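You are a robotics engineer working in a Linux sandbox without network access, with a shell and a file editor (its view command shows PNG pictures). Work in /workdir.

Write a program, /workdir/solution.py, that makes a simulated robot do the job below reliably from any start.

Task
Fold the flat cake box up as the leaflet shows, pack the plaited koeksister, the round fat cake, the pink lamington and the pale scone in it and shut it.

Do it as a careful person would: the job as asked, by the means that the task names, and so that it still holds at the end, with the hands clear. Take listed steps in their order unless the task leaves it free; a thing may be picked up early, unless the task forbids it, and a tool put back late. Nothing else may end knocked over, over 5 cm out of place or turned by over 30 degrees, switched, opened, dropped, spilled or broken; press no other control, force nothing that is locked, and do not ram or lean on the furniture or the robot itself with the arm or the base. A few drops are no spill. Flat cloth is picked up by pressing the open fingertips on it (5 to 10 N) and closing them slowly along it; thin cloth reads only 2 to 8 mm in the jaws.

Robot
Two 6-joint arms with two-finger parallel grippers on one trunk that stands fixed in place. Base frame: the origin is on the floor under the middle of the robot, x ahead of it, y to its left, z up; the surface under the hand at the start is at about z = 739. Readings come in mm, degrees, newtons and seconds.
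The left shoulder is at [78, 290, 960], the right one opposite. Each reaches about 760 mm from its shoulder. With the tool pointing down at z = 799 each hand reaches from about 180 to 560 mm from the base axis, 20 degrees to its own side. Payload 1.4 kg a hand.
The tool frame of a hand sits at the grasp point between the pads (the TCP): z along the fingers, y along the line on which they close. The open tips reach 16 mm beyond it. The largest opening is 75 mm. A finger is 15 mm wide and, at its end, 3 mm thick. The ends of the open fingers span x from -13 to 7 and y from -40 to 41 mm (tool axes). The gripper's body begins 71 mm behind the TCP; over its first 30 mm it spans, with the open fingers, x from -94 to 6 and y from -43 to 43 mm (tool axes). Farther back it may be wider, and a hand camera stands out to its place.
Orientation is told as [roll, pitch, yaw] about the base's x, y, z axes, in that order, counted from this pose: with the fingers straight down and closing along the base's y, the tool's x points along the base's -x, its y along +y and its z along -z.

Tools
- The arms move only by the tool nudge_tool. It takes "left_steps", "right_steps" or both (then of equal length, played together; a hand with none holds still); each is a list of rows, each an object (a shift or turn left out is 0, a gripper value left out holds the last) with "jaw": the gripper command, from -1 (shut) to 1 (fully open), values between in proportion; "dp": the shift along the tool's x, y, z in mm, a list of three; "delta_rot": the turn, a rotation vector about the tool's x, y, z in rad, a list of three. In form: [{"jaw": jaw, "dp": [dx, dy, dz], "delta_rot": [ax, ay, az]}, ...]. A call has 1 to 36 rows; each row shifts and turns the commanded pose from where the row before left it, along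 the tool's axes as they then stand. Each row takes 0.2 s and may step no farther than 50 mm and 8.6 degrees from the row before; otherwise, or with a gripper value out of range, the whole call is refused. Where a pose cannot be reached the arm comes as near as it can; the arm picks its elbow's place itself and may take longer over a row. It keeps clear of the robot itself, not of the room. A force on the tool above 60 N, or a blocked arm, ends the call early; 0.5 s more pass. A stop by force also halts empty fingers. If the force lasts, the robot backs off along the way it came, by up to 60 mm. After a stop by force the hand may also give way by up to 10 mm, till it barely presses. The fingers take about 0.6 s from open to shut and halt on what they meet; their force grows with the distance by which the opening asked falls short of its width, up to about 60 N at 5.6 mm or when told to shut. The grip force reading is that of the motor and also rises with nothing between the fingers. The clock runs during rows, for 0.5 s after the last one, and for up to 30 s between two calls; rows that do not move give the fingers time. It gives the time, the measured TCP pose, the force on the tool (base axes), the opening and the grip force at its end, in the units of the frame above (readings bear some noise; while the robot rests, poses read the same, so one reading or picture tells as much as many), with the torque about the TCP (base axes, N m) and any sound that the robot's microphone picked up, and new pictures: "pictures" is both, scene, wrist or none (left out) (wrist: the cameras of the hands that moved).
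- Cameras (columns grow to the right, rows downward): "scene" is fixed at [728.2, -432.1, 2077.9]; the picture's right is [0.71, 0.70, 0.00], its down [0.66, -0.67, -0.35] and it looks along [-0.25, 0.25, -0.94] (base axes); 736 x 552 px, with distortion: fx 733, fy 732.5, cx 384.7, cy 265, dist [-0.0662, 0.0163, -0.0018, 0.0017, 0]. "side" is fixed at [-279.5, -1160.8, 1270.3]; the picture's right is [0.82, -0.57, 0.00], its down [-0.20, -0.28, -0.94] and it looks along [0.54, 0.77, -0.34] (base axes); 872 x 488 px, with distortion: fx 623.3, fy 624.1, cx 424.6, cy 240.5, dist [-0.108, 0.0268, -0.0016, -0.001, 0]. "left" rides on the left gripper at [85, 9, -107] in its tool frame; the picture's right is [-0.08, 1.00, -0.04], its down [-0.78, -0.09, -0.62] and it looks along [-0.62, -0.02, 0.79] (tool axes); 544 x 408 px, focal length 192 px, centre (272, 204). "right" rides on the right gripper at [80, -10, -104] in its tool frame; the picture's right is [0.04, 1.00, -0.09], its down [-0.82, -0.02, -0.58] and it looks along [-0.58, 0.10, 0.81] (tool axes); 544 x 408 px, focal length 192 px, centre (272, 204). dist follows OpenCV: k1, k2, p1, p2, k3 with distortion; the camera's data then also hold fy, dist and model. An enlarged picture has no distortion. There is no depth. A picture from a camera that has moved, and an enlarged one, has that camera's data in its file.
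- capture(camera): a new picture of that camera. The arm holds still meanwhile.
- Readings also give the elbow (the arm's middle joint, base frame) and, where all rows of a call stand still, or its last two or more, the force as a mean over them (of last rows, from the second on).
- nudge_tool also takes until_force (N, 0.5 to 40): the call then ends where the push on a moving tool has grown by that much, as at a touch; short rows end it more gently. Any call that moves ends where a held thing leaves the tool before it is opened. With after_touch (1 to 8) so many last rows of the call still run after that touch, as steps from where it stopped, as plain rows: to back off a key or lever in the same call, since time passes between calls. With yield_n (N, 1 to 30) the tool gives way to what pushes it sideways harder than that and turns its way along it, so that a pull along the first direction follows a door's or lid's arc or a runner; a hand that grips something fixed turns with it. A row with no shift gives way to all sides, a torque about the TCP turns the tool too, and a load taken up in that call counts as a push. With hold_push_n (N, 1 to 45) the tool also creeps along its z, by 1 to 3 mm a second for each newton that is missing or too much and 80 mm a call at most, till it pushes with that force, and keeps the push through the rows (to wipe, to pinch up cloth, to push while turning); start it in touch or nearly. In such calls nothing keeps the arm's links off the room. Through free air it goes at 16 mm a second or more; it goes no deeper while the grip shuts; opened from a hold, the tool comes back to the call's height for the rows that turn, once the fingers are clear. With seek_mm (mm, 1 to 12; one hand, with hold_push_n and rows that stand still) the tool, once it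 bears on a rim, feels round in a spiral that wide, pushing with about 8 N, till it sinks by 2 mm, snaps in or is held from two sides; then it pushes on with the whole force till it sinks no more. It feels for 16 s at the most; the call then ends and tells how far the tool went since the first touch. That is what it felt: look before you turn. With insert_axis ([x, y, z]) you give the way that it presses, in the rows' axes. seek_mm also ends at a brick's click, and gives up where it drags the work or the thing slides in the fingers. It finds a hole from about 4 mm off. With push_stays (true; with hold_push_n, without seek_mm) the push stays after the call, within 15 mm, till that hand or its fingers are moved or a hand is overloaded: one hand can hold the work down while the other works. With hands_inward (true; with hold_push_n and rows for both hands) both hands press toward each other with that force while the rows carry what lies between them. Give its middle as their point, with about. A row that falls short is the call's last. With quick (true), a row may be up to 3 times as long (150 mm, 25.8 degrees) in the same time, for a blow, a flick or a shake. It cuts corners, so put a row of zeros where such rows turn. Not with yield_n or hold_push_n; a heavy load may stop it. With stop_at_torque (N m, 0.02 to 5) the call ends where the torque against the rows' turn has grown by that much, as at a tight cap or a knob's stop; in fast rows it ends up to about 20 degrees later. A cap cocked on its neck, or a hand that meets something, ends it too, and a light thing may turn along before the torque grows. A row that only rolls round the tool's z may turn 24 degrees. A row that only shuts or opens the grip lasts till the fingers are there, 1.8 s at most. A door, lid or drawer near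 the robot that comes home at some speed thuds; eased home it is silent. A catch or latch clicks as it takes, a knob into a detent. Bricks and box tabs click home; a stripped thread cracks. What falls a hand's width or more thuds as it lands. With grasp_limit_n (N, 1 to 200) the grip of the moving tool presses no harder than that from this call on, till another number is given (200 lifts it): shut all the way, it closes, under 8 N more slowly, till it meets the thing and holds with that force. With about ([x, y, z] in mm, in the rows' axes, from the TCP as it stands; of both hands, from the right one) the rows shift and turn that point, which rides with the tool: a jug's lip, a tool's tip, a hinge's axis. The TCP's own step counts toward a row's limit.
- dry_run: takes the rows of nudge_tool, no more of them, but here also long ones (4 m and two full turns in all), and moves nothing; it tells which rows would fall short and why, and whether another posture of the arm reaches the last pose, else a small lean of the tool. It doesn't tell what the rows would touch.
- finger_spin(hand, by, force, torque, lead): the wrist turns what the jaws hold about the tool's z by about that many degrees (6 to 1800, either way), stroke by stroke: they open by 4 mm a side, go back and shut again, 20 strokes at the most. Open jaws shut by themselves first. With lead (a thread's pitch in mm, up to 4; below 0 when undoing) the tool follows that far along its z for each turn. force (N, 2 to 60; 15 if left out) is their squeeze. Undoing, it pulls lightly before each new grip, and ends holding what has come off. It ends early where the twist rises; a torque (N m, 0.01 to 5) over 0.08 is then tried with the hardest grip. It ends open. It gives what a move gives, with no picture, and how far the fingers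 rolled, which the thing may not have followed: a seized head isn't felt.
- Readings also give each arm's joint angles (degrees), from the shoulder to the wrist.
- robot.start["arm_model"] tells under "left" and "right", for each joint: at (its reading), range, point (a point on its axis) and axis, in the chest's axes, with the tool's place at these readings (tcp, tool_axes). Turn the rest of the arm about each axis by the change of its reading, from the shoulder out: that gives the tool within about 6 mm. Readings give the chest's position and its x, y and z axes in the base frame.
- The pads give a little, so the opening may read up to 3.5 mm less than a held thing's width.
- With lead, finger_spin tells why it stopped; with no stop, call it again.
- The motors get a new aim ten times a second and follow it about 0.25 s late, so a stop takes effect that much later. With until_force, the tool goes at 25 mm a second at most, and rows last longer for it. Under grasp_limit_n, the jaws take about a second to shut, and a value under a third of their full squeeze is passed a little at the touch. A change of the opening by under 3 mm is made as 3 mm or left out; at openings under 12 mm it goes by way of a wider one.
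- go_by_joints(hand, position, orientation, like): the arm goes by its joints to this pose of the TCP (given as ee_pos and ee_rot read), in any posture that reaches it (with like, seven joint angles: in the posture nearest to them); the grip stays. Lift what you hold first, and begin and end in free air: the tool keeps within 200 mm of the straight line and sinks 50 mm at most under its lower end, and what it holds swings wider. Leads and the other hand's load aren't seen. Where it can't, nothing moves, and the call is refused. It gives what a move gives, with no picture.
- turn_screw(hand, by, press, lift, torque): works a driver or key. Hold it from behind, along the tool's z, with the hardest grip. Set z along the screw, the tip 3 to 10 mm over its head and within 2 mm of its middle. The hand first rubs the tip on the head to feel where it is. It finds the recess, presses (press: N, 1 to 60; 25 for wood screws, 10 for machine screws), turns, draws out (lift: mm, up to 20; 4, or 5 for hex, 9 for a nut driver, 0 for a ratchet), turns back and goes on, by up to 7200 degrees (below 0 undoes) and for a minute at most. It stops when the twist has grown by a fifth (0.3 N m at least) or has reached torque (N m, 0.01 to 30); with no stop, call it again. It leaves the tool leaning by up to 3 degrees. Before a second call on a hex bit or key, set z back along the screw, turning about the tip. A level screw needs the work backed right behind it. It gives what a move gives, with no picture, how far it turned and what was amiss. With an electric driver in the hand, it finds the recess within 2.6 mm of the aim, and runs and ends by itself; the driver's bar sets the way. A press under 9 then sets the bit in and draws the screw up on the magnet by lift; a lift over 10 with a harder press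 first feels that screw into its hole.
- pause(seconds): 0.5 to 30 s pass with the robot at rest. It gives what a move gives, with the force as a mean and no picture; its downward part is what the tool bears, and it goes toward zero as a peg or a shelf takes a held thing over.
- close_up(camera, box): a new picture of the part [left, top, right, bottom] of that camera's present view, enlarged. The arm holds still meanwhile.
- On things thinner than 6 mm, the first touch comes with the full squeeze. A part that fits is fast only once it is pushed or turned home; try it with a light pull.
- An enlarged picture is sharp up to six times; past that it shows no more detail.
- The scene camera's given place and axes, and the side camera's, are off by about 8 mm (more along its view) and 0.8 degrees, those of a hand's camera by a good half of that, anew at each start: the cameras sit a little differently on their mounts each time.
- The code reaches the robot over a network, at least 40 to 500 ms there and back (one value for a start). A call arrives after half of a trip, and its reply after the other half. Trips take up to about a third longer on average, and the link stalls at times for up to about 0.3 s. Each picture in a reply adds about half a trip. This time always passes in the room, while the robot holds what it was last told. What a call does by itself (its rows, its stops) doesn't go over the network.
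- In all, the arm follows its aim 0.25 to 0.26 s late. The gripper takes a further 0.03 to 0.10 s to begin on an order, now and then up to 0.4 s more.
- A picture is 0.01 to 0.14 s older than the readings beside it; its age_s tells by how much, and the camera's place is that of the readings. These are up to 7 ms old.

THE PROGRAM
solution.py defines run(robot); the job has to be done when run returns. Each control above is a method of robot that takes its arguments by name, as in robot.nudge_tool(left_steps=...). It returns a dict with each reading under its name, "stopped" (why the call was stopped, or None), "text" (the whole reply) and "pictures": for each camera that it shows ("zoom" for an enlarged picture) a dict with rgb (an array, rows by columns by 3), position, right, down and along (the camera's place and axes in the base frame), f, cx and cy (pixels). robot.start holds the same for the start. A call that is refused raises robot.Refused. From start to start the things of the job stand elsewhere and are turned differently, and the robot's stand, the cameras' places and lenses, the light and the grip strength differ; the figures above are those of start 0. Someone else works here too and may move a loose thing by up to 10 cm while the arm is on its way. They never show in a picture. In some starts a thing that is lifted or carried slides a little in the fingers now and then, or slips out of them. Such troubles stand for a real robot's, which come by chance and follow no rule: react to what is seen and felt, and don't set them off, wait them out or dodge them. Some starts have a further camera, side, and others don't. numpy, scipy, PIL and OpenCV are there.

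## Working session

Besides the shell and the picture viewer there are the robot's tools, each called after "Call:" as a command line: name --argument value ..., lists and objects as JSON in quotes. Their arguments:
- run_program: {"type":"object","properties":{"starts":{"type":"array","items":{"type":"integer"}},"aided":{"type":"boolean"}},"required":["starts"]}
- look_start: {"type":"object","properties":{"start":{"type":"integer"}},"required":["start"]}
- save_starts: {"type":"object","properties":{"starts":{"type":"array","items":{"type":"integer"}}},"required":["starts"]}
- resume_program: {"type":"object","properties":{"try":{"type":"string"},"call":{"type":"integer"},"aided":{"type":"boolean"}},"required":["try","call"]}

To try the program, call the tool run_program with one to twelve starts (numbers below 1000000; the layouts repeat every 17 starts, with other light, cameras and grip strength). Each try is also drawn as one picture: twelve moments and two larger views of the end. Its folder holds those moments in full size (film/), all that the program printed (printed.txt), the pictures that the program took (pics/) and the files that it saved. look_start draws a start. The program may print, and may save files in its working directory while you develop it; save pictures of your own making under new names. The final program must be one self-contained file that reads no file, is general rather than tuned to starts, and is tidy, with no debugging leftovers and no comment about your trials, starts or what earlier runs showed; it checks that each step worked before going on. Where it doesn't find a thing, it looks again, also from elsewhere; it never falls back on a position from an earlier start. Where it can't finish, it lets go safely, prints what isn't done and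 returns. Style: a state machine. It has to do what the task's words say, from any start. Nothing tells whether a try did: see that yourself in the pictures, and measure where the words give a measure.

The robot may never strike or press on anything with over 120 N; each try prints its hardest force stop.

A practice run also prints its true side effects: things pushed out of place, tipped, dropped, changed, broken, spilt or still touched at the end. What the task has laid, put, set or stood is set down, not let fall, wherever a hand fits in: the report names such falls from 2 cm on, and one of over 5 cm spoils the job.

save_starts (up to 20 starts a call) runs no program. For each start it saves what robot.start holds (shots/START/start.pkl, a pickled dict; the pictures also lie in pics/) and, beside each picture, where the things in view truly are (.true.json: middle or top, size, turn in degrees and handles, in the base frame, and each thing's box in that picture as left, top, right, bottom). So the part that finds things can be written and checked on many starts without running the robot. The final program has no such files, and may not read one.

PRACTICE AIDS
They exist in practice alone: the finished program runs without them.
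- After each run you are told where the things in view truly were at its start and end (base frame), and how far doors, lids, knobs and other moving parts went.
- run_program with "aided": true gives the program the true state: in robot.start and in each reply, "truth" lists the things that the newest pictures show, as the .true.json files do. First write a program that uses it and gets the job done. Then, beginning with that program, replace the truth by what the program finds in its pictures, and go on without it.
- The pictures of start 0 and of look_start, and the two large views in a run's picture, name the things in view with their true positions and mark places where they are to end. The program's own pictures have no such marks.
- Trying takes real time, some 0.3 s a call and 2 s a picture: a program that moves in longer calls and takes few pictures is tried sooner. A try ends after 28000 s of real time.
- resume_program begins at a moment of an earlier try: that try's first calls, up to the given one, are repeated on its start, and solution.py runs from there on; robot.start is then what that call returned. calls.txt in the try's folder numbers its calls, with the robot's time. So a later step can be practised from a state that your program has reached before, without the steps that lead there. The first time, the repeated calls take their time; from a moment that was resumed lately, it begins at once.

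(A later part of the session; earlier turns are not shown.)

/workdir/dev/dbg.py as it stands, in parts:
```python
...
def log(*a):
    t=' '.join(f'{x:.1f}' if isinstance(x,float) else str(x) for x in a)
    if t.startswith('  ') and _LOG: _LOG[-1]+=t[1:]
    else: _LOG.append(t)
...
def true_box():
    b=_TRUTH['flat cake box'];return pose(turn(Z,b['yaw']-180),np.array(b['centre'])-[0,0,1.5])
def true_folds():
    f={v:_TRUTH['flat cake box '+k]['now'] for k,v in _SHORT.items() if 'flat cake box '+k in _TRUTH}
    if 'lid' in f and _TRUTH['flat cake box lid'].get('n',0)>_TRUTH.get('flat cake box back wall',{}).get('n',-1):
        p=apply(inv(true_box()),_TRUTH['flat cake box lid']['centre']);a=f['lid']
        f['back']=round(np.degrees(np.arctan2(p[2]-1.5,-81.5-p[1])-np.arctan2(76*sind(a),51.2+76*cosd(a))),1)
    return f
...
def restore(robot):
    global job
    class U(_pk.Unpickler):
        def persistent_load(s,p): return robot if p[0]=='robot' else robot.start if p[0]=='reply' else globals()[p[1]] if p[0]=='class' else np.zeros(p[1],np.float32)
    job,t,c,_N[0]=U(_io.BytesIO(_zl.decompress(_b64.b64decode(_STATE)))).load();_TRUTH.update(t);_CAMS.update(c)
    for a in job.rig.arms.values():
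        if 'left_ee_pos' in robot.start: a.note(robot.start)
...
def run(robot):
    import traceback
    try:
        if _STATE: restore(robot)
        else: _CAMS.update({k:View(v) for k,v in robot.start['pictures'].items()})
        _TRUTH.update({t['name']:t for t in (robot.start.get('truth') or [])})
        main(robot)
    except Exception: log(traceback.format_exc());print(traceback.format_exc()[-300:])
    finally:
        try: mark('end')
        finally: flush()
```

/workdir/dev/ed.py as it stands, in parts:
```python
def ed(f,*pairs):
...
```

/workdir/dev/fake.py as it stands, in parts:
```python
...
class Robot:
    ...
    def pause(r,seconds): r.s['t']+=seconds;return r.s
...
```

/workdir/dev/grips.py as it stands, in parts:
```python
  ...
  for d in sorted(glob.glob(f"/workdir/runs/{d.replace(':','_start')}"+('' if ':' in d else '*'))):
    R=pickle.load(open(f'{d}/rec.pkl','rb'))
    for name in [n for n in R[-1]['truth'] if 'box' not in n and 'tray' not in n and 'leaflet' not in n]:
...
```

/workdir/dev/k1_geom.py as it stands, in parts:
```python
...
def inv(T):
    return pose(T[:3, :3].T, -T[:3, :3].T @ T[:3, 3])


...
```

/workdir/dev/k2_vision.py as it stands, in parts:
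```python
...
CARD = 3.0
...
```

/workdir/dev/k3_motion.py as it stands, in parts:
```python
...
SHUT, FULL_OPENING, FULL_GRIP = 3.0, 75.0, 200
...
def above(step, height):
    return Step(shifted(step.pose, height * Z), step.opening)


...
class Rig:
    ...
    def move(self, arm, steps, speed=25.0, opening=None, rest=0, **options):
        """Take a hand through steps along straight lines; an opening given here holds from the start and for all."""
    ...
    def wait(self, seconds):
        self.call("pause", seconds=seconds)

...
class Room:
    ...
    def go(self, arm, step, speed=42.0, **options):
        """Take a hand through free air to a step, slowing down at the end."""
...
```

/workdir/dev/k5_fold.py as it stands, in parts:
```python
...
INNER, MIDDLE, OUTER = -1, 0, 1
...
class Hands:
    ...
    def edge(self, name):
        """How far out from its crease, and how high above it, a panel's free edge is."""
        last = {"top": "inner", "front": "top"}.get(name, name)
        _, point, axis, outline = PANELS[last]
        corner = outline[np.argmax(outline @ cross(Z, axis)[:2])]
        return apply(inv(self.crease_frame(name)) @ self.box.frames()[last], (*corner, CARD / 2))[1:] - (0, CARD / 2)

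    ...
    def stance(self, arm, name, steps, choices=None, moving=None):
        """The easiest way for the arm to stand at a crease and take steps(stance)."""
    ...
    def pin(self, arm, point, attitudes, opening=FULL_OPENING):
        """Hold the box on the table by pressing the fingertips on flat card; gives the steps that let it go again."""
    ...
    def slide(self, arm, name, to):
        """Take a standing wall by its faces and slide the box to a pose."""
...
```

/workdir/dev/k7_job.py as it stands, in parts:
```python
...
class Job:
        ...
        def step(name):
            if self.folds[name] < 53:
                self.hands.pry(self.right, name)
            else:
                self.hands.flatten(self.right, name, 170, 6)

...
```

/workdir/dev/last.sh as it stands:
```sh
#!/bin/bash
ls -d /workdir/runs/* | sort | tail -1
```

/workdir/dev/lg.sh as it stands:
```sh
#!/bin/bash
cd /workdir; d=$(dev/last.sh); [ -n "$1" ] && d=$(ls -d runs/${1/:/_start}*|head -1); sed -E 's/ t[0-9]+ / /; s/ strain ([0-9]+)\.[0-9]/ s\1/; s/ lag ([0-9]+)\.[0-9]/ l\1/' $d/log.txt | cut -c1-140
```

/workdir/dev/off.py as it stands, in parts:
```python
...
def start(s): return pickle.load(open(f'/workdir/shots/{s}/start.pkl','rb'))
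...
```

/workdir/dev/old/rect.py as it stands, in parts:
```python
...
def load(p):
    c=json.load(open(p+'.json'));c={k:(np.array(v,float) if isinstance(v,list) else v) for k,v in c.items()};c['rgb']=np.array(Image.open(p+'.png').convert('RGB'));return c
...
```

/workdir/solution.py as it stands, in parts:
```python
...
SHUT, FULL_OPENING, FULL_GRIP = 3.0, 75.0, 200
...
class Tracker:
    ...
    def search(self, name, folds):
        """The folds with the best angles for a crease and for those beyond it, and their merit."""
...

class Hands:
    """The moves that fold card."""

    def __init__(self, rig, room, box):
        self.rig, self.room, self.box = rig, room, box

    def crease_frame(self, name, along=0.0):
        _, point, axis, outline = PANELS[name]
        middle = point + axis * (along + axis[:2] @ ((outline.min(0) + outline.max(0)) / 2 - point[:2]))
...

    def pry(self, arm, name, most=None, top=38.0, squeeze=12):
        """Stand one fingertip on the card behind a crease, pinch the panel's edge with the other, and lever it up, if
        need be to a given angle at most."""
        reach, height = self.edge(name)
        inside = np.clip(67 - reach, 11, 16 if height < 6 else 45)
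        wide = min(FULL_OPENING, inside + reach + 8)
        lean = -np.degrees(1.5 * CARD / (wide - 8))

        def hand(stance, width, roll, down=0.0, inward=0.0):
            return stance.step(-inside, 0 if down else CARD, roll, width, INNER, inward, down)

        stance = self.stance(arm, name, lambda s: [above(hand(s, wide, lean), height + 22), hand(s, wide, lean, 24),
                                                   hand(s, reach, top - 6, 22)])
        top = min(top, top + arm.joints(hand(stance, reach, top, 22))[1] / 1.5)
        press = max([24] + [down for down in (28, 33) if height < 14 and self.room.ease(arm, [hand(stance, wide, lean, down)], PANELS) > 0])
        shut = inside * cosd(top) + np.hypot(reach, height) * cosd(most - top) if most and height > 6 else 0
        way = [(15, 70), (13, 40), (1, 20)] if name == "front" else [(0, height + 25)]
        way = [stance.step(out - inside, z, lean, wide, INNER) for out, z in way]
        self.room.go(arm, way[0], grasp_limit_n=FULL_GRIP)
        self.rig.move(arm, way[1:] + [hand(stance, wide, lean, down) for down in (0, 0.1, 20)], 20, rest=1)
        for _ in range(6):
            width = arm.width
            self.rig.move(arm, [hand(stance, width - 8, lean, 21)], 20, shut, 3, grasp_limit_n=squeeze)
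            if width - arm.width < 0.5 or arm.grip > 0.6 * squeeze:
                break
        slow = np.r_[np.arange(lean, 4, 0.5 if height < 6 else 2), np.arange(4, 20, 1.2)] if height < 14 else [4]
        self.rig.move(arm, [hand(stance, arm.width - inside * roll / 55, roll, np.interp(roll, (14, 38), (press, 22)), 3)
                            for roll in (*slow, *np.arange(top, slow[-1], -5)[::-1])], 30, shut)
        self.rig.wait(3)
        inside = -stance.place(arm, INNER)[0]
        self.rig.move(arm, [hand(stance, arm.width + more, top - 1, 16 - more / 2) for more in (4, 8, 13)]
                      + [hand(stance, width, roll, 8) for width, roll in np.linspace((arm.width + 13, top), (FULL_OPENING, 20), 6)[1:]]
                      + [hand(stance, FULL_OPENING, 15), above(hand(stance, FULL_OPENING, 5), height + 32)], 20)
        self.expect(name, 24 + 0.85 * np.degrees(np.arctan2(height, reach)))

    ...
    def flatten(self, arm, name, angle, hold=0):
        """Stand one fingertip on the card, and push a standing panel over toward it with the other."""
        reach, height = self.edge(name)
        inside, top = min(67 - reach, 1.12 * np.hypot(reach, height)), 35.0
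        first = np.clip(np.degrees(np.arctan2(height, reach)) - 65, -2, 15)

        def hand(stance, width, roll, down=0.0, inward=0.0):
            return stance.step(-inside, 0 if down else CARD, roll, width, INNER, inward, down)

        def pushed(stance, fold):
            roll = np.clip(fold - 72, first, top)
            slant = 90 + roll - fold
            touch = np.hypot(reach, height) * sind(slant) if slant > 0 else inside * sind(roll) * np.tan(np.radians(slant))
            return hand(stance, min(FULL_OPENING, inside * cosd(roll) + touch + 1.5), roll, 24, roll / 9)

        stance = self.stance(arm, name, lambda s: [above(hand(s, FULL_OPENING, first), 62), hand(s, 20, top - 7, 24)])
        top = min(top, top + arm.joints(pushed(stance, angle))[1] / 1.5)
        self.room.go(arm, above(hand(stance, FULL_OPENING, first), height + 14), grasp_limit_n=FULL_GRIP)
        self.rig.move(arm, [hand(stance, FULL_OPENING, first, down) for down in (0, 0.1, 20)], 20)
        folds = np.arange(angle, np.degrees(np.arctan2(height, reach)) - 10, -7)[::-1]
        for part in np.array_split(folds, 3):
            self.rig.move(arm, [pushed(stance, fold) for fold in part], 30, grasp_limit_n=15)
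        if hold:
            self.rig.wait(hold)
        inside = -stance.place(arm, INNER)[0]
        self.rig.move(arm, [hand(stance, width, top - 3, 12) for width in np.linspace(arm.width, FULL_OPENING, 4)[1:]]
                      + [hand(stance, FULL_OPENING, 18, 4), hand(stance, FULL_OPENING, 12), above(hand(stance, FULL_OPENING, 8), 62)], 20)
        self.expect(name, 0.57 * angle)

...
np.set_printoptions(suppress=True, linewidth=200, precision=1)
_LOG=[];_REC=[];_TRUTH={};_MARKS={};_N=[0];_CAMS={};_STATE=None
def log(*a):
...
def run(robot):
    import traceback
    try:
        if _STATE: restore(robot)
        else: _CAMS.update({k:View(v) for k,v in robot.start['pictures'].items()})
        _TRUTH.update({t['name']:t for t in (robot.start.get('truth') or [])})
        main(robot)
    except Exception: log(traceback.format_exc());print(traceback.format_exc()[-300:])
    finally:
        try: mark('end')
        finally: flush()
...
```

```bash
cd /workdir && cat dev/res.py dev/mk.sh dev/ed.py; for r in 061:1 061:9 061:12 061:3; do echo == $r; dev/lg.sh $r | awk '/^ridge/{f=1} /^see/{f=0} f' | grep -E ' r\[' | grep -E ' T[0-9]|click' | cut -c1-90; done
```

```text
#!/usr/bin/env python3
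# dev/res.py RUNPREFIX label : append the state at that mark to solution.py, print try and call
import sys,glob,pickle,os
d=sorted(glob.glob('/workdir/runs/'+sys.argv[1].replace(':','_start')+'*'))[0];n,s=pickle.load(open(d+'/marks.pkl','rb'))[sys.argv[2]]
open('/workdir/solution.py','a').write(f'\n_STATE={s!r}\n');print(os.path.basename(d),n,len(s))
#!/bin/bash
# dev/mk.sh exp.py : build solution.py from library + debug hooks + experiment (defines main(robot))
cd /workdir; cat dev/k[0-9]*_*.py dev/dbg.py "$@" > solution.py; python3 -m py_compile solution.py
def ed(f,*pairs):
    import glob
    p=glob.glob(f'/workdir/dev/{f}*.py')[0];s=open(p).read()
    for a,b in zip(pairs[::2],pairs[1::2]):
        if isinstance(a,tuple): i=s.index(a[0]);a=s[i:s.index(a[1],i+1) if a[1] else len(s)]
        assert s.count(a)==1,(s.count(a),a)
        s=s.replace(a,b)
    open(p,'w').write(s)
== 061:1
#375 r[51 80 58] F[-1 1 11] w2 T43 I121
#376 r[50 81 58] F[-1 -1 20] w2 T52 I113
#377 r[48 80 56] F[1 -1 25] w2 F89 T79 I90
#380 r[51 78 68] F[0 0 -3] w3 T67 I100
#387 r[42 87 66] F[6 1 1] w3 |380,-134 y-3 T82 I98 STOP:stopped in row 6 (left hand): the 
#393 r[52 80 67] F[2 1 -1] w3 T83
== 061:9
#383 r[52 79 58] F[1 0 14] w2 T42 I121
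#384 r[52 79 58] F[-1 0 21] w2 T51 I114
#385 r[51 78 56] F[-5 -2 26] w2 T80 I86
#386 r[49 76 51] F[0 -1 29] w2 F89 T82 I85
#388 r[49 75 68] F[10 3 -2] w3 T67 I99
#393 (l w9 g9) r[50 81 57] F[1 1 13] w2 T68
#394 (l w9 g10) r[50 81 57] F[1 0 21] w2 T76 I104
#395 (l w9 g10) r[49 82 56] F[-2 -2 26] w2 T80 I100 !heard: click, click
#397 r[50 79 68] F[6 1 0] w3 |395,-133 y-2 T92
== 061:12
#357 r[47 75 55] F[4 0 19] w3 T41 I118
#358 r[46 76 53] F[1 -1 23] w3 F89 T64 I99
#359 r[45 75 51] F[-3 -2 28] w5 g7 T81 I86
#361 r[46 75 69] F[1 0 -1] w4 |423,-131 y0 T60 I106
#366 (l w9 g6) r[47 79 57] F[7 2 12] w3 |424,-133 y0 T62 I117
#367 (l w9 g6) r[47 79 56] F[-7 -2 19] w3 |424,-133 y1 T69 I111
#368 (l w10 g8) r[45 80 55] F[4 0 25] w3 T76 I104
#369 (l w10 g8) r[45 80 54] F[1 1 28] w2 F90 T80 I100 !heard: click, click
#371 r[47 77 70] F[11 2 -2] w4 |423,-133 y1 T94
== 061:3
#371 r[52 73 54] F[4 2 12] w4 g3 T44 I121
#372 r[52 74 55] F[-2 -1 18] w4 g4 |413,-127 y-4 T48 I118
#373 r[52 75 54] F[2 0 23] w4 g4 T62 I104
#374 (l w16 g3) r[31 55 18] F[-3 -1 2] w3 |417,-128 y-4 TILT1 F89 T56 I110 fS87 STOP:stopp
#379 r[14 13 76] F[2 2 -3] w75 |438,-104 y-17 F52 T35 I80 fS86 fFE88
#427 r[50 73 52] F[2 0 12] w5 g2 T58 I108
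#428 r[50 74 52] F[0 0 18] w5 g4 T73 I94
#429 r[38 58 12] F[3 1 -1] w4 |418,-122 y-4 TILT3 T61 I108 STOP:stopped in row 5 (right ha
#434 r[17 20 76] F[-1 0 -2] w75 |441,-99 y-17 F52 T39 I78 fFE88
#482 r[48 75 53] F[3 -1 11] w3 F89 T67 I101
#483 r[47 77 53] F[1 0 19] w4 T78 I91
#487 r[50 73 69] F[7 2 -2] w4 |414,-123 y-4 T66 I102
#494 (l w9 g10) r[49 82 57] F[-3 -1 24] w3 T78 I102
#495 (l w9 g10) r[47 82 57] F[1 0 28] w2 T80 I100 !heard: click, click
#497 r[49 75 66] F[10 5 -1] w4 T89
```

```bash
cd /workdir && sed -n 1,75p dev/k2_vision.py; grep -n "FINGER_BALLS\|def " dev/k1_geom.py | cut -c1-170
```

```text
# ---------------------------------------------------------------- the box

# Box frame: origin on the table under the middle of the bottom, y toward the front wall, x along that wall.
CARD = 3.0
SIDE_X, WALL_Y, EAR_Y, HEIGHT = 86.5, 81.5, 78.3, 51.0
LID_X, LID_Y, FLAP_Y = 82.3, -132.7, -284.6


def box_panels():
    """Each panel's parent, hinge point, hinge axis and outline in the flat blank."""
    def both(half):
        return half + [(-x, y) for x, y in reversed(half)]

    panels = {
        "bottom": (None, (0, 0), X, both([(SIDE_X, -WALL_Y), (SIDE_X, WALL_Y)])),
        "front": ("bottom", (0, WALL_Y), X, both([(87.5, WALL_Y), (87.5, 132.5)])),
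        "top": ("front", (0, 132.5), X, both([(83.5, 132.5), (83.5, 139.3)])),
        "inner": ("top", (0, 139.3), X, both([(83.5, 139.3), (80.3, 188), (64.3, 188), (62.5, 190.8), (31.5, 190.8),
                                              (29.6, 188)])),
        "back": ("bottom", (0, -WALL_Y), -X, both([(86.2, LID_Y), (86.2, -WALL_Y)])),
        "lid": ("back", (0, LID_Y), -X, both([(LID_X, FLAP_Y), (LID_X, LID_Y)])),
        "flap": ("lid", (0, FLAP_Y), -X, both([(65.5, -326.5), (77, FLAP_Y)])),
    }
    halves = {
        "side": ("bottom", (SIDE_X, 0), -Y, [(SIDE_X, -EAR_Y), (137.2, -EAR_Y), (137.2, EAR_Y), (SIDE_X, EAR_Y)]),
        "front ear": ("side", (0, EAR_Y), X, [(89, EAR_Y), (135.1, EAR_Y), (135.1, 118.2), (125, 137.8), (89, 137.8)]),
        "back ear": ("side", (0, -EAR_Y), -X, [(89.3, -135.7), (125, -135.7), (135.1, -115.7), (135.1, -EAR_Y),
                                               (89.3, -EAR_Y)]),
        "wing": ("lid", (LID_X, 0), -Y, [(LID_X, -277.2), (124.5, -261), (124.5, -185), (116, -168.6), (107.6, -155.4),
                                         (99, -145.2), (90.4, -139.7), (LID_X, -138)]),
    }
    for name, (parent, point, axis, outline) in halves.items():
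        for sign, tag in ((1, "far "), (-1, "near ")):
            panels[tag + name] = (tag + parent if parent == "side" else parent, (sign * point[0], point[1]),
                                  axis * (1, sign, 1), [(sign * x, y) for x, y in outline][::sign])
    return {name: (parent, np.array([*point, CARD / 2]), axis, np.array(outline, float))
            for name, (parent, point, axis, outline) in panels.items()}


PANELS = box_panels()
WALLS, WINGS = ("near side", "far side"), ("far wing", "near wing")
EARS = ("far back ear", "near back ear", "near front ear", "far front ear")
LOCKED_PANELS = ("front", "top", "inner", *WALLS, *EARS[2:])
SLOTS = [np.array([(a, 72.8), (a, 77.2), (a + 36, 77.2), (a + 36, 72.8)]) for a in (29.3, -65.3)]


def lineage(name):
    """The panel, and those by which it hangs on the bottom."""
    return [name, *lineage(PANELS[name][0])] if PANELS[name][0] else []


def panel_poses(folds):
    """Where each panel of the flat blank goes in the box frame, for creases folded by these angles."""
    poses = {}
    for name, (parent, point, axis, _) in PANELS.items():
        poses[name] = poses[parent] if parent else np.eye(4)
        if folds.get(name):
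            poses[name] = poses[name] @ about(point, axis, folds[name])
    return poses


class Box:
    """Where the box lies and how far each crease is folded."""

    def __init__(self, where):
        self.pose = where
        self.folds, self.touched, self.locked = dict.fromkeys(PANELS, 0.0), [], False

    def fast(self):
        """The panels whose folds can't have changed."""
        return [name for name in (*WALLS, *WINGS, "flap") if name not in self.touched] + list(LOCKED_PANELS if self.locked else ())

    def frames(self):
        return {name: self.pose @ T for name, T in panel_poses(self.folds).items()}
20:def unit(v):
25:def sind(a):
29:def cosd(a):
33:def wrap(a):
37:def bearing(v):
41:def heading(a):
45:def cross(a, b):
49:def rotvec(v):
53:def turn(axis, degrees):
57:def log_rot(R):
61:def pose(R=np.eye(3), p=(0, 0, 0)):
67:def inv(T):
71:def apply(T, points):
75:def about(point, axis, degrees):
80:def shifted(T, by):
84:def small_pose(v):
89:def blend(A, B, s):
94:def gap(A, B):
108:def forward(side, q):
113:    def link(angle):
128:def inverse(side, T):
147:def weight_torques(side, q):
156:def beads(a, b, radius, step):
162:def finger_balls():
172:FINGER_BALLS = finger_balls()
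177:def hand_balls(opening, camera):
178:    finger = FINGER_BALLS + (0, opening / 2, 0, 0)
183:def arm_balls(side, q, hand):
193:def ball_gap(a, b):
```

```bash
cd /workdir
cat > dev/a1.py <<'E'
def tb(): job.box.pose=job.W@true_box();job.box.folds.update(true_folds())
def trial(name,inside,squeeze,press,pitches=None,upto=7.0,lean0=None):
    H,arm,rig=job.hands,job.right,job.rig;tb()
    reach,height=H.edge(name);wide=min(75,inside+reach+8);lean=lean0 or -np.degrees(1.5*CARD/(wide-8))
    def hand(s,width,roll,down=0.0,inward=0.0): return s.step(-inside,0 if down else CARD,roll,width,INNER,inward,down)
    st=H.stance(arm,name,lambda s:[hand(s,wide,lean,press)],pitches and ((0,),pitches))
    log('TRIAL',inside,squeeze,press,pitches)
    job.room.go(arm,st.step(-inside,20,lean,wide,INNER),grasp_limit_n=FULL_GRIP)
    rig.move(arm,[hand(st,wide,lean,d) for d in(0,0.1,20)],20,rest=1)
    for _ in range(3): rig.move(arm,[hand(st,arm.width-3,lean,press)],20,0,3,grasp_limit_n=squeeze)
    for roll in np.arange(lean+1.5,14,1.5):
        rig.move(arm,[hand(st,arm.width,r,press,3) for r in(roll-1,roll-.5,roll)],30,0)
        T=inv(st.frame)@arm.pose
        log('  ',f"cmd{roll:.1f} roll{np.degrees(np.arctan2(T[1,2],-T[2,2])):.1f} w{arm.width:.1f} f{true_folds()[name]:.1f}")
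        if true_folds()[name]>upto or arm.width<40: break
    rig.move(arm,[hand(st,arm.width,lean,press)],10,arm.width)
    rig.move(arm,[hand(st,75,lean+2,2)]*3+[above(hand(st,75,0),25)],20,75)
def main(robot):
    trial('near side',16,12,24)
    trial('near side',3,25,24)
E
dev/mk.sh dev/a1.py && python3 dev/res.py 061:5 fold_sides5
```

```text
061_start5 108 13916
```

Call:
resume_program --try "061_start5" --call 108 --aided true

```text
start 5: the program ran to its end; ended at 292 s after 23 calls; force stops 0; side effects: none; picture: runs/062_start5/film.png
truly, at the start (base frame, mm): flat cake box middle [360.0, -262.0, 742.0], turned 174.0 degrees; plaited koeksister middle [382.0, 193.0, 755.0], turned -163.0 degrees; flat cake box inside top [360.0, -264.0, 744.0], turned 174.0 degrees; round fat cake middle [399.0, 135.0, 759.0], turned 60.0 degrees; pink lamington middle [387.0, 46.0, 758.0], turned 20.0 degrees; pale scone middle [406.0, -16.0, 758.0], turned 128.0 degrees; flat cake box front wall middle [372.0, -155.0, 742.0], turned to -0.0 degrees (shut 90.0, open 0.0); flat cake box wall top middle [376.0, -127.0, 742.0], turned to -0.0 degrees (shut 90.0, open 0.0); flat cake box right front ear middle [261.0, -142.0, 742.0], turned to -0.0 degrees (shut 90.0, open 0.0); flat cake box right side middle [249.0, -249.0, 742.0], turned to 0.0 degrees (shut 90.0, open 0.0); flat cake box inner wall middle [379.0, -98.0, 742.0], turned to -0.0 degrees (shut 90.0, open 0.0); flat cake box left front ear middle [484.0, -168.0, 742.0], turned to -0.0 degrees (shut 90.0, open 0.0); flat cake box left side middle [472.0, -274.0, 742.0], turned to 0.0 degrees (shut 90.0, open 0.0); flat cake box back wall middle [348.0, -368.0, 742.0],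 turned to -0.0 degrees (shut 90.0, open 0.0); flat cake box right back ear middle [237.0, -355.0, 742.0], turned to 0.0 degrees (shut 90.0, open 0.0); flat cake box left back ear middle [460.0, -380.0, 742.0], turned to 0.0 degrees (shut 90.0, open 0.0)
truly, at the end (base frame, mm): flat cake box middle [393.0, -292.0, 743.0], turned -178.0 degrees; plaited koeksister middle [382.0, 193.0, 755.0], turned -163.0 degrees; flat cake box inside top [393.0, -294.0, 744.0], turned -178.0 degrees; round fat cake middle [399.0, 135.0, 759.0], turned 60.0 degrees; pink lamington middle [387.0, 46.0, 758.0], turned 20.0 degrees; pale scone middle [406.0, -16.0, 758.0], turned 128.0 degrees; flat cake box right side middle [281.0, -297.0, 742.0], turned to -0.0 degrees (shut 90.0, open 0.0); flat cake box right back ear middle [286.0, -403.0, 743.0], turned to 0.1 degrees (shut 90.0, open 0.0); flat cake box right front ear middle [277.0, -189.0, 743.0], turned to 0.1 degrees (shut 90.0, open 0.0); flat cake box back wall middle [398.0, -399.0, 743.0], turned to -0.0 degrees (shut 90.0, open 0.0); flat cake box front wall middle [389.0, -185.0, 743.0], turned to 0.0 degrees (shut 90.0, open 0.0); flat cake box wall top middle [388.0, -156.0, 743.0], turned to -0.0 degrees (shut 90.0, open 0.0); flat cake box left side middle [478.0, -289.0, 768.0], turned to 92.8 degrees (shut 90.0, open 0.0); flat cake box inner wall middle [387.0, -128.0, 743.0], turned to -0.0 degrees (shut 90.0, open 0.0); flat cake box right lid wing middle [300.0, -509.0, 743.0], turned to 0.1 degrees (shut 90.0, open 0.0); flat cake box lid middle [402.0, -501.0, 742.0], turned to 0.0 degrees (shut 90.0, open 0.0)
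truly, parts that move: flat cake box front wall turns from 90 (shut) to 0 (open) degrees: -0 at the start, -0 to 0.2 on the way, 0 at the end; flat cake box wall top turns from 90 (shut) to 0 (open) degrees: -0 at the start, -0 to -0 on the way, -0 at the end; flat cake box right front ear turns from 90 (shut) to 0 (open) degrees: -0 at the start, -0 to 0.1 on the way, 0.1 at the end; flat cake box right side turns from 90 (shut) to 0 (open) degrees: 0 at the start, 0 to 8 on the way, -0 at the end; flat cake box inner wall turns from 90 (shut) to 0 (open) degrees: -0 at the start, -0 to -0 on the way, -0 at the end; flat cake box left front ear turns from 90 (shut) to 0 (open) degrees: -0 at the start, -77.4 to -0 on the way, -38.5 at the end; flat cake box left side turns from 90 (shut) to 0 (open) degrees: 0 at the start, 0 to 160.8 on the way, 92.8 at the end; flat cake box back wall turns from 90 (shut) to 0 (open) degrees: -0 at the start, -0.2 to 0.1 on the way, -0 at the end
```

```bash
cd /workdir && dev/lg.sh 062:5
```

```text
stance near side 8.0 [-86.5   0.    0. ] [ 9.8 -0.   1.7]
TRIAL 16 12 24 None
#109 r[-110 5 16] F[-2 3 3] w75 |394,-295 y2 fS93 fFE-39 fBE-39
#110 r[-111 8 4] F[4 1 27] w74
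#111 r[-108 13 3] F[1 0 29] w68 g8 |389,-295 y3
#112 r[-106 12 3] F[-2 0 28] w64 g17
#113 r[-105 11 3] F[-5 -2 31] w64 g16
#114 r[-105 11 4] F[-8 -3 30] w64 g16 nS2  cmd-2.4 roll-0.7 w64.4 f1.8
#115 r[-104 9 5] F[-7 -2 28] w64 g16 |389,-294 y3 nS4  cmd-0.9 roll0.9 w64.3 f3.9
#116 r[-104 9 6] F[-6 -2 29] w64 g16 nS6  cmd0.6 roll2.0 w64.2 f5.5
#117 r[-104 9 8] F[-5 -2 28] w64 g15 nS7  cmd2.1 roll3.2 w64.1 f7.4
#118 r[-106 10 3] F[1 0 27] w64 g16 nS-0
#119 r[-106 6 30] F[-1 1 -4] w75 |391,-294 y3
stance near side 8.3 [-86.5   0.    0. ] [ 9.8 -0.   1.7]
TRIAL 3 25 24 None
#120 r[-113 4 17] F[4 -2 -4] w62
#121 r[-118 9 3] F[4 1 27] w61
#122 r[-116 10 2] F[3 -5 32] w46 g17 |386,-295 y2
#123 r[-115 9 3] F[-3 -2 33] w45 g23
#124 r[-114 9 4] F[-5 -5 32] w45 g22 nS1
#125 r[-115 7 3] F[-7 -3 32] w45 g22 |386,-294 y2  cmd-3.3 roll-0.7 w45.1 f2.0
#126 r[-114 7 5] F[-6 -3 30] w45 g22 nS4  cmd-1.8 roll0.8 w45.1 f3.5
#127 r[-114 6 6] F[-9 -3 28] w45 g22 nS5  cmd-0.3 roll2.2 w45.1 f4.9
#128 r[-115 6 7] F[-6 -3 30] w45 g22 |387,-294 y2 nS6  cmd1.2 roll3.6 w45.1 f6.1
#129 r[-115 6 8] F[-6 -3 30] w45 g22 nS8  cmd2.7 roll5.7 w45.1 f8.0
#130 r[-116 8 2] F[0 0 28] w46 |389,-294 y2 nS-0
#131 r[-121 1 29] F[-2 0 -1] w75 |393,-292 y2
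== end 131 cpu 0.8
```

```bash
cd /workdir && python3 - <<'E'
exec(open('dev/ed.py').read())
ed('a1',"lean+1.5,14,1.5","lean+1.5,22,1.5",("def main",None),"""def main(robot):
    trial('near side',16,12,24,upto=25)
    if true_folds()['near side']<2: trial('near side',3,25,24,upto=25)
""")
E
dev/mk.sh dev/a1.py && python3 dev/res.py 061:5 fold_sides5; dev/lg.sh 061:5 | grep -A4 "stance near" | grep -v "^--" | awk 'NR%5==4||NR%5==0' | cut -c1-80
```

```text
061_start5 108 13916
#111 r[-107 8 3] F[1 0 26] w65 g7 |390,-295 y2
#112 r[-73 5 7] F[-5 0 18] w0 g3 |387,-296 y3
#121 r[-104 -16 4] F[-3 -2 26] w64 g17 |383,-294 y3
#122 r[-75 -20 7] F[-7 1 18] w0 g31 |380,-295 y3
#131 r[-105 -16 4] F[-1 -1 27] w63 g18 |375,-293 y3
#132 r[-75 -20 7] F[-4 0 16] w0 g12 |372,-294 y4
#161 r[-107 10 3] F[1 -2 27] w64 g15 |392,-296 y2
#162 r[-73 6 7] F[2 -1 15] w0 g46 |389,-297 y3
#171 r[-104 -16 3] F[-2 -2 27] w64 g8 |383,-296 y3
#172 r[-74 -22 6] F[-1 -1 18] w0 g23 |381,-296 y3
#181 r[-103 -17 4] F[-2 -2 26] w65 g13 |377,-295 y3
#182 r[-73 -20 7] F[-2 -1 14] w0 |373,-296 y4
#200 r[-108 8 2] F[-2 -4 30] w65 g9 |390,-295 y2
#201 r[-74 4 6] F[5 -2 16] w0 g46 |387,-296 y3
#210 r[-106 -15 4] F[0 -1 27] w64 g15 |383,-294 y3
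#211 r[-73 -20 7] F[4 -3 17] w0 g19 |380,-295 y3
#231 r[-103 -16 4] F[-2 2 26] w64 g16 |376,-294 y3
#232 r[-76 -21 8] F[-7 2 19] w2 |373,-294 y4 nS1
```

Call:
resume_program --try "061_start5" --call 108 --aided true

```text
start 5: the program ran to its end; ended at 281 s after 17 calls; force stops 0; side effects: none; picture: runs/063_start5/film.png
truly, at the start (base frame, mm): flat cake box middle [360.0, -262.0, 742.0], turned 174.0 degrees; plaited koeksister middle [382.0, 193.0, 755.0], turned -163.0 degrees; flat cake box inside top [360.0, -264.0, 744.0], turned 174.0 degrees; round fat cake middle [399.0, 135.0, 759.0], turned 60.0 degrees; pink lamington middle [387.0, 46.0, 758.0], turned 20.0 degrees; pale scone middle [406.0, -16.0, 758.0], turned 128.0 degrees; flat cake box front wall middle [372.0, -155.0, 742.0], turned to -0.0 degrees (shut 90.0, open 0.0); flat cake box wall top middle [376.0, -127.0, 742.0], turned to -0.0 degrees (shut 90.0, open 0.0); flat cake box right front ear middle [261.0, -142.0, 742.0], turned to -0.0 degrees (shut 90.0, open 0.0); flat cake box right side middle [249.0, -249.0, 742.0], turned to 0.0 degrees (shut 90.0, open 0.0); flat cake box inner wall middle [379.0, -98.0, 742.0], turned to -0.0 degrees (shut 90.0, open 0.0); flat cake box left front ear middle [484.0, -168.0, 742.0], turned to -0.0 degrees (shut 90.0, open 0.0); flat cake box left side middle [472.0, -274.0, 742.0], turned to 0.0 degrees (shut 90.0, open 0.0); flat cake box back wall middle [348.0, -368.0, 742.0], turned to -0.0 degrees (shut 90.0, open 0.0); flat cake box right back ear middle [237.0, -355.0, 742.0], turned to 0.0 degrees (shut 90.0, open 0.0); flat cake box left back ear middle [460.0, -380.0, 742.0], turned to 0.0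 degrees (shut 90.0, open 0.0)
truly, at the end (base frame, mm): flat cake box middle [358.0, -293.0, 743.0], turned -177.0 degrees; plaited koeksister middle [382.0, 193.0, 755.0], turned -163.0 degrees; flat cake box inside top [358.0, -295.0, 744.0], turned -177.0 degrees; round fat cake middle [399.0, 135.0, 759.0], turned 60.0 degrees; pink lamington middle [387.0, 46.0, 758.0], turned 20.0 degrees; pale scone middle [406.0, -16.0, 758.0], turned 128.0 degrees; flat cake box right side middle [246.0, -298.0, 743.0], turned to 0.0 degrees (shut 90.0, open 0.0); flat cake box right front ear middle [241.0, -191.0, 743.0], turned to 0.1 degrees (shut 90.0, open 0.0); flat cake box right back ear middle [251.0, -405.0, 743.0], turned to 0.1 degrees (shut 90.0, open 0.0); flat cake box front wall middle [353.0, -186.0, 743.0], turned to 0.0 degrees (shut 90.0, open 0.0); flat cake box back wall middle [363.0, -401.0, 743.0], turned to 0.0 degrees (shut 90.0, open 0.0); flat cake box left side middle [443.0, -290.0, 768.0], turned to 92.8 degrees (shut 90.0, open 0.0); flat cake box wall top middle [352.0, -157.0, 743.0], turned to -0.0 degrees (shut 90.0, open 0.0); flat cake box inner wall middle [351.0, -129.0, 743.0], turned to -0.0 degrees (shut 90.0, open 0.0); flat cake box left front ear middle [457.0, -188.0, 769.0], turned to -38.4 degrees (shut 90.0, open 0.0); flat cake box left back ear middle [465.0, -389.0, 769.0], turned to -38.5 degrees (shut 90.0, open 0.0)
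truly, parts that move: flat cake box front wall turns from 90 (shut) to 0 (open) degrees: -0 at the start, -0 to 0.1 on the way, 0 at the end; flat cake box wall top turns from 90 (shut) to 0 (open) degrees: -0 at the start, -0 to -0 on the way, -0 at the end; flat cake box right front ear turns from 90 (shut) to 0 (open) degrees: -0 at the start, -0 to 0.1 on the way, 0.1 at the end; flat cake box right side turns from 90 (shut) to 0 (open) degrees: 0 at the start, 0 to 14 on the way, 0 at the end; flat cake box inner wall turns from 90 (shut) to 0 (open) degrees: -0 at the start, -0 to -0 on the way, -0 at the end; flat cake box left front ear turns from 90 (shut) to 0 (open) degrees: -0 at the start, -38.6 to -0 on the way, -38.4 at the end; flat cake box left side turns from 90 (shut) to 0 (open) degrees: 0 at the start, 0 to 93.2 on the way, 92.8 at the end; flat cake box back wall turns from 90 (shut) to 0 (open) degrees: -0 at the start, -0 to -0 on the way, 0 at the end
ion.py", line 2232, in trial
    st=H.stance(arm,name,lambda s:[hand(s,wide,lean,press)],pitches and ((0,),pitches))
  File "solution.py", line 1387, in stance
    raise OutOfReach("the %s hand can't get at the %s" % (arm.side, name))
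<run_path>.OutOfReach: the right hand can't get at the near side
```

```bash
cd /workdir && dev/lg.sh 063:5
```

```text
stance near side 8.0 [-86.5   0.    0. ] [ 9.8 -0.   1.7]
TRIAL 16 12 24 None
#109 r[-110 4 16] F[1 1 2] w75 |394,-295 y2 fS93 fFE-39 fBE-39
#110 r[-112 9 3] F[4 0 26] w74
#111 r[-110 11 3] F[1 1 29] w68 g7 |390,-295 y2
#112 r[-107 12 3] F[-3 -1 30] w64 g10 |388,-295 y3
#113 r[-107 11 3] F[-3 -2 29] w64 g9 |388,-294 y3
#114 r[-105 9 4] F[-7 -3 29] w64 g9 nS2  cmd-2.4 roll-0.2 w63.8 f2.3
#115 r[-105 9 5] F[-6 -3 29] w64 g8 nS4  cmd-0.9 roll1.4 w63.8 f4.2
#116 r[-105 9 6] F[-8 -2 28] w64 g8 nS6  cmd0.6 roll2.5 w63.8 f5.6
#117 r[-105 9 8] F[-8 -3 28] w64 g8 |389,-294 y3 nS7  cmd2.1 roll3.6 w63.6 f6.7
#118 r[-105 9 9] F[-6 -2 28] w63 g12 nS9  cmd3.6 roll5.5 w63.4 f9.0
#119 r[-105 8 9] F[-6 -1 29] w63 g11 nS10  cmd5.1 roll6.9 w63.4 f10.5
#120 r[-105 9 10] F[-5 -2 27] w63 g11 nS12  cmd6.6 roll8.3 w63.2 f12.5
#121 r[-104 8 11] F[-6 -3 28] w63 g10 nS14  cmd8.1 roll9.7 w63.1 f14.0
#122 r[-95 8 9] F[-1 1 26] w43 |388,-295 y3 nS0  cmd9.6 roll10.1 w43.2 f0.0
#123 r[-81 7 7] F[-6 -1 26] w15 |386,-295 y3  cmd11.1 roll11.0 w14.8 f0.0
#124 r[-82 8 5] F[2 0 30] w15 |385,-295 y3
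#125 r[-70 6 30] F[-4 4 -1] w75 |358,-293 y3
Traceback (most recent call last):
  File "solution.py", line 2222, in run
    main(robot)
    ~~~~^^^^^^^
  File "solution.py", line 2246, in main
    if true_folds()['near side']<2: trial('near side',3,25,24,upto=25)
                                    ~~~~~^^^^^^^^^^^^^^^^^^^^^^^^^^^^^
  File "solution.py", line 2232, in trial
    st=H.stance(arm,name,lambda s:[hand(s,wide,lean,press)],pitches and ((0,),pitches))
  File "solution.py", line 1387, in stance
    raise OutOfReach("the %s hand can't get at the %s" % (arm.side, name))
<run_path>.OutOfReach: the right hand can't get at the near side

== end 125 cpu 0.7
```

```bash
cd /workdir && python3 - <<'E'
exec(open('dev/ed.py').read())
ed('k5','def pry(self, arm, name, most=None, top=38.0, squeeze=12):','def pry(self, arm, name, most=None, top=38.0):',
'''need be to a given angle at most."""
        reach, height = self.edge(name)
''','''need be to a given angle at most. A crease that is still unbroken takes a harder pinch, the more so if it has
        slipped before."""
        reach, height = self.edge(name)
        squeeze = 12 if height > 6 else 24 if name in self.box.touched else 16
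''',
' if most and height > 6 else 0',' if most else 0',
'''        self.rig.move(arm, way[1:] + [hand(stance, wide, lean, down) for down in (0, 0.1, 20)], 20, rest=1)
''','''        self.rig.move(arm, way[1:] + touch_down(lambda down: hand(stance, wide, lean, down)), 20, rest=1)
''',
'''self.rig.move(arm, [hand(stance, FULL_OPENING, first, down) for down in (0, 0.1, 20)], 20)''','''self.rig.move(arm, touch_down(lambda down: hand(stance, FULL_OPENING, first, down)), 20)''',
'np.arange(top, slow[-1], -5)','np.arange(top, slow[-1], -3.5)',
'''class Hands:''','''def touch_down(hand):
    """The steps that bring a fingertip gently down on the card and press on it; hand(force) gives each."""
    return [above(hand(0), 5), *map(hand, (0, 0.1, 3, 20))]


class Hands:''')
E
cat > dev/res.py <<'E'
#!/usr/bin/env python3
# dev/res.py RUN:START label [RUN:START label ...] : append the states at these marks to solution.py (chosen by the start's time)
import sys,glob,pickle,os
S={}
for r,l in zip(sys.argv[1::2],sys.argv[2::2]):
    d=sorted(glob.glob('/workdir/runs/'+r.replace(':','_start')+'*'))[0];n,s=pickle.load(open(d+'/marks.pkl','rb'))[l]
    t=[x['t'] for x in pickle.load(open(d+'/rec.pkl','rb')) if x['n']<=n and x['t']][-1];S[t]=(r+' '+l,s);print(os.path.basename(d),n,t)
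open('/workdir/solution.py','a').write(f'\n_STATES={S!r}\n')
E
python3 - <<'E'
exec(open('/workdir/dev/ed.py').read())
ed('dbg','_STATE=None','_STATE=_STATES=_CASE=None','''    import traceback
''','''    import traceback
    global _STATE,_CASE
    if _STATES: _CASE,_STATE=_STATES[min(_STATES,key=lambda t:abs(t-float(robot.start.get('t') or re.search(r't: ([\\d.]+)',robot.start['text']+'t: 0')[1])))]
''')
import pickle
R=pickle.load(open('/workdir/runs/061_start5/rec.pkl','rb'));print([(r['n'],r['tool'],r['t'],r['text'][:150]) for r in R[106:108]])
E
for r in runs/06[01]_start*; do awk '/^==/{s=$2} /^stance/{n=$2 $3} /^pin/{n="pin"} /^ridge/{n="ridge"} /^plan/{n="cake"} /^tray [0-9.]+ \[/{n="tray"} /STOP.*held/{gsub(/[-0-9.]/,"",n);print n}' $r/log.txt; done | sort | uniq -c
```

```text
[(107, 'close_up', None, '1.69 times; it has an f, cx and cy of its own'), (108, 'close_up', None, '3.78 times; it has an f, cx and cy of its own')]
     27 cake
      4 front
      2 nearside
     42 ridge
```

```bash
cd /workdir && grep -n "_STATES\|_CASE" dev/dbg.py && grep -n "squeeze\|touch_down" dev/k5_fold.py | cut -c1-170 && ls runs | tail -3
```

```text
4:_LOG=[];_REC=[];_TRUTH={};_MARKS={};_N=[0];_CAMS={};_STATE=_STATES=_CASE=None
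64:    global _STATE,_CASE
65:    if _STATES: _CASE,_STATE=_STATES[min(_STATES,key=lambda t:abs(t-float(robot.start.get('t') or re.search(r't: ([\d.]+)',robot.start['text']+'t: 0')[1])))]
31:def touch_down(hand):
79:        squeeze = 12 if height > 6 else 24 if name in self.box.touched else 16
95:        self.rig.move(arm, way[1:] + touch_down(lambda down: hand(stance, wide, lean, down)), 20, rest=1)
98:            self.rig.move(arm, [hand(stance, width - 8, lean, 21)], 20, shut, 3, grasp_limit_n=squeeze)
99:            if width - arm.width < 0.5 or arm.grip > 0.6 * squeeze:
159:        self.rig.move(arm, touch_down(lambda down: hand(stance, FULL_OPENING, first, down)), 20)
061_start9
062_start5
063_start5
```

```bash
cd /workdir && python3 - <<'E'
exec(open('/workdir/dev/ed.py').read())
ed('dbg',("    if _STATES: _CASE","\n"),"    if _STATES: now=robot.pause(seconds=0.5)['t'];_CASE,_STATE=_STATES[min(_STATES,key=lambda t:abs(t-now))]",
"if _STATE: restore(robot)","if _STATE: restore(robot);_N[0]+=1;log('CASE',_CASE)")
E
cat > dev/a2.py <<'E'
def tb(): job.box.pose=job.W@true_box();job.box.folds.update(true_folds())
def main(robot):
    H=job.hands
    if _CASE.startswith('061:5'):
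        for k in range(3):
            tb();H.pry(job.right,'near side')
            if true_folds()['near side']>10: break
    else:
        for pt,att,op in [((52,174),(150,20,52),6)]*2+[((40,174),(150,20,52),6)]*2+[((52,160),(150,20,52),6)]*2+[((52,174),(150,20,52),30)]*2+[((52,174),(150,5,52),6)]*2+[((52,174),(150,20,35),6)]*2:
            tb();log('TRY',pt,att,op)
            out=H.pin(job.left,pt,[att],op);job.rig.wait(6);job.rig.move(job.left,out[:2],15)
            if _TRUTH['flat cake box'].get('tilt') or abs(true_folds()['inner'])>1.5 or abs(true_folds()['front'])>1.5:
                log('STUCK');job.rig.move(job.left,out[1:2]*4,15,60)
            job.rig.move(job.left,out[2:],15,job.left.opening)
E
dev/mk.sh dev/a2.py && python3 dev/res.py 061:5 fold_sides5 061:1 fold_sides
```

```text
061_start5 108 247.8
061_start1 170 384.9
```

Call:
resume_program --try "061_start5" --call 108 --aided true

```text
start 5: the program ran to its end; ended at 318 s after 19 calls; force stops 0; side effects: none; picture: runs/064_start5/film.png
truly, at the start (base frame, mm): flat cake box middle [360.0, -262.0, 742.0], turned 174.0 degrees; plaited koeksister middle [382.0, 193.0, 755.0], turned -163.0 degrees; flat cake box inside top [360.0, -264.0, 744.0], turned 174.0 degrees; round fat cake middle [399.0, 135.0, 759.0], turned 60.0 degrees; pink lamington middle [387.0, 46.0, 758.0], turned 20.0 degrees; pale scone middle [406.0, -16.0, 758.0], turned 128.0 degrees; flat cake box front wall middle [372.0, -155.0, 742.0], turned to -0.0 degrees (shut 90.0, open 0.0); flat cake box wall top middle [376.0, -127.0, 742.0], turned to -0.0 degrees (shut 90.0, open 0.0); flat cake box right front ear middle [261.0, -142.0, 742.0], turned to -0.0 degrees (shut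 90.0, open 0.0); flat cake box right side middle [249.0, -249.0, 742.0], turned to 0.0 degrees (shut 90.0, open 0.0); flat cake box inner wall middle [379.0, -98.0, 742.0], turned to -0.0 degrees (shut 90.0, open 0.0); flat cake box left front ear middle [484.0, -168.0, 742.0], turned to -0.0 degrees (shut 90.0, open 0.0); flat cake box left side middle [472.0, -274.0, 742.0], turned to 0.0 degrees (shut 90.0, open 0.0); flat cake box back wall middle [348.0, -368.0, 742.0], turned to -0.0 degrees (shut 90.0, open 0.0); flat cake box right back ear middle [237.0, -355.0, 742.0], turned to 0.0 degrees (shut 90.0, open 0.0); flat cake box left back ear middle [460.0, -380.0, 742.0], turned to 0.0 degrees (shut 90.0, open 0.0)
truly, at the end (base frame, mm): flat cake box middle [371.0, -295.0, 743.0], turned -177.0 degrees; plaited koeksister middle [382.0, 193.0, 755.0], turned -163.0 degrees; flat cake box inside top [371.0, -296.0, 744.0], turned -177.0 degrees; round fat cake middle [399.0, 135.0, 759.0], turned 60.0 degrees; pink lamington middle [387.0, 46.0, 758.0], turned 20.0 degrees; pale scone middle [406.0, -16.0, 758.0], turned 128.0 degrees; flat cake box right side middle [259.0, -301.0, 743.0], turned to 0.7 degrees (shut 90.0, open 0.0); flat cake box right back ear middle [266.0, -408.0, 743.0], turned to 0.1 degrees (shut 90.0, open 0.0); flat cake box right front ear middle [253.0, -194.0, 743.0], turned to 0.1 degrees (shut 90.0, open 0.0); flat cake box back wall middle [378.0, -402.0, 743.0], turned to -0.0 degrees (shut 90.0, open 0.0); flat cake box front wall middle [365.0, -187.0, 743.0], turned to 0.0 degrees (shut 90.0, open 0.0); flat cake box right lid wing middle [282.0, -513.0, 743.0], turned to 0.1 degrees (shut 90.0, open 0.0); flat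 cake box left side middle [457.0, -289.0, 768.0], turned to 92.6 degrees (shut 90.0, open 0.0); flat cake box wall top middle [363.0, -159.0, 743.0], turned to -0.0 degrees (shut 90.0, open 0.0); flat cake box lid middle [384.0, -503.0, 742.0], turned to 0.0 degrees (shut 90.0, open 0.0); flat cake box inner wall middle [362.0, -130.0, 743.0], turned to -0.0 degrees (shut 90.0, open 0.0)
truly, parts that move: flat cake box front wall turns from 90 (shut) to 0 (open) degrees: -0 at the start, -0 to 0.1 on the way, 0 at the end; flat cake box wall top turns from 90 (shut) to 0 (open) degrees: -0 at the start, -0 to -0 on the way, -0 at the end; flat cake box right front ear turns from 90 (shut) to 0 (open) degrees: -0 at the start, -0 to 0.1 on the way, 0.1 at the end; flat cake box right side turns from 90 (shut) to 0 (open) degrees: 0 at the start, 0 to 0.7 on the way, 0.7 at the end; flat cake box inner wall turns from 90 (shut) to 0 (open) degrees: -0 at the start, -0 to -0 on the way, -0 at the end; flat cake box left front ear turns from 90 (shut) to 0 (open) degrees: -0 at the start, -38.6 to -0 on the way, -38.5 at the end; flat cake box left side turns from 90 (shut) to 0 (open) degrees: 0 at the start, 0 to 93.2 on the way, 92.6 at the end; flat cake box back wall turns from 90 (shut) to 0 (open) degrees: -0 at the start, -0 to -0 on the way, -0 at the end
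```

Call:
resume_program --try "061_start1" --call 170 --aided true

```text
start 1: the program ran to its end; ended at 453 s after 25 calls; force stops 0; side effects: cake box inner is still touched; picture: runs/065_start1/film.png
truly, at the start (base frame, mm): flat cake box middle [426.0, -342.0, 749.0], turned -172.0 degrees; plaited koeksister middle [651.0, 99.0, 761.0], turned -180.0 degrees; flat cake box inside top [427.0, -344.0, 751.0], turned -172.0 degrees; round fat cake middle [747.0, -108.0, 766.0], turned -147.0 degrees; pink lamington middle [719.0, -52.0, 766.0], turned -142.0 degrees; pale scone middle [674.0, 20.0, 766.0], turned 75.0 degrees; flat cake box right front ear middle [301.0, -251.0, 749.0], turned to -0.0 degrees (shut 90.0, open 0.0); flat cake box front wall middle [412.0, -236.0, 749.0], turned to -0.0 degrees (shut 90.0, open 0.0); flat cake box wall top middle [408.0, -207.0, 749.0], turned to -0.0 degrees (shut 90.0, open 0.0); flat cake box inner wall middle [404.0, -179.0, 749.0], turned to -0.0 degrees (shut 90.0, open 0.0); flat cake box right side middle [315.0, -358.0, 749.0], turned to 0.0 degrees (shut 90.0, open 0.0); flat cake box left front ear middle [523.0, -220.0, 749.0], turned to -0.0 degrees (shut 90.0, open 0.0); flat cake box right back ear middle [330.0, -463.0, 749.0], turned to 0.0 degrees (shut 90.0, open 0.0); flat cake box left side middle [538.0, -327.0, 749.0], turned to 0.0 degrees (shut 90.0, open 0.0); flat cake box back wall middle [441.0, -448.0, 749.0], turned to -0.0 degrees (shut 90.0, open 0.0); flat cake box left back ear middle [552.0, -433.0, 749.0], turned to 0.0 degrees (shut 90.0, open 0.0)
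truly, at the end (base frame, mm): flat cake box middle [442.0, 57.0, 783.0], turned 179.0 degrees; plaited koeksister middle [651.0, 99.0, 761.0], turned -180.0 degrees; flat cake box inside top [442.0, 55.0, 784.0], turned 179.0 degrees; round fat cake middle [747.0, -108.0, 766.0], turned -147.0 degrees; pink lamington middle [719.0, -52.0, 766.0], turned -142.0 degrees; pale scone middle [674.0, 20.0, 766.0], turned 75.0 degrees; flat cake box inner wall middle [446.0, 220.0, 798.0], turned to -2.9 degrees (shut 90.0, open 0.0); flat cake box wall top middle [445.0, 192.0, 797.0], turned to -2.7 degrees (shut 90.0, open 0.0); flat cake box front wall middle [445.0, 163.0, 795.0], turned to -0.9 degrees (shut 90.0, open 0.0); flat cake box left front ear middle [545.0, 155.0, 818.0], turned to -26.9 degrees (shut 90.0, open 0.0); flat cake box right front ear middle [339.0, 155.0, 822.0], turned to -43.0 degrees (shut 90.0, open 0.0); flat cake box left side middle [529.0, 52.0, 806.0], turned to 90.3 degrees (shut 90.0, open 0.0); flat cake box right side middle [356.0, 56.0, 810.0], turned to 90.9 degrees (shut 90.0, open 0.0); flat cake box left back ear middle [539.0, -52.0, 794.0], turned to -26.9 degrees (shut 90.0, open 0.0); flat cake box back wall middle [439.0, -50.0, 771.0], turned to 0.6 degrees (shut 90.0, open 0.0); flat cake box lid flap middle [434.0, -248.0, 752.0], turned to 0.1 degrees (shut 90.0, open 0.0)
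truly, parts that move: flat cake box right front ear turns from 90 (shut) to 0 (open) degrees: -0 at the start, -78.2 to -0 on the way, -43 at the end; flat cake box front wall turns from 90 (shut) to 0 (open) degrees: -0 at the start, -1 to 0.2 on the way, -0.9 at the end; flat cake box wall top turns from 90 (shut) to 0 (open) degrees: -0 at the start, -2.7 to 0.1 on the way, -2.7 at the end; flat cake box inner wall turns from 90 (shut) to 0 (open) degrees: -0 at the start, -2.9 to 0.1 on the way, -2.9 at the end; flat cake box right side turns from 90 (shut) to 0 (open) degrees: 0 at the start, 0 to 160.9 on the way, 90.9 at the end; flat cake box left front ear turns from 90 (shut) to 0 (open) degrees: -0 at the start, -53 to 0.1 on the way, -26.9 at the end; flat cake box right back ear turns from 90 (shut) to 0 (open) degrees: 0 at the start, -78.2 to 0 on the way, -43.2 at the end; flat cake box left side turns from 90 (shut) to 0 (open) degrees: 0 at the start, 0 to 155.7 on the way, 90.3 at the end
rm, arm.aim_at(step), max(arm.width, step.opening or 0))
                                   ~~~~~~~~~~^^^^^^
  File "solution.py", line 609, in aim_at
    raise Trouble("the %s arm can't reach %s" % (self.side, step.pose[:3, 3].round()))
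<run_path>.Trouble: the left arm can't reach [493. 300. 837.]
```

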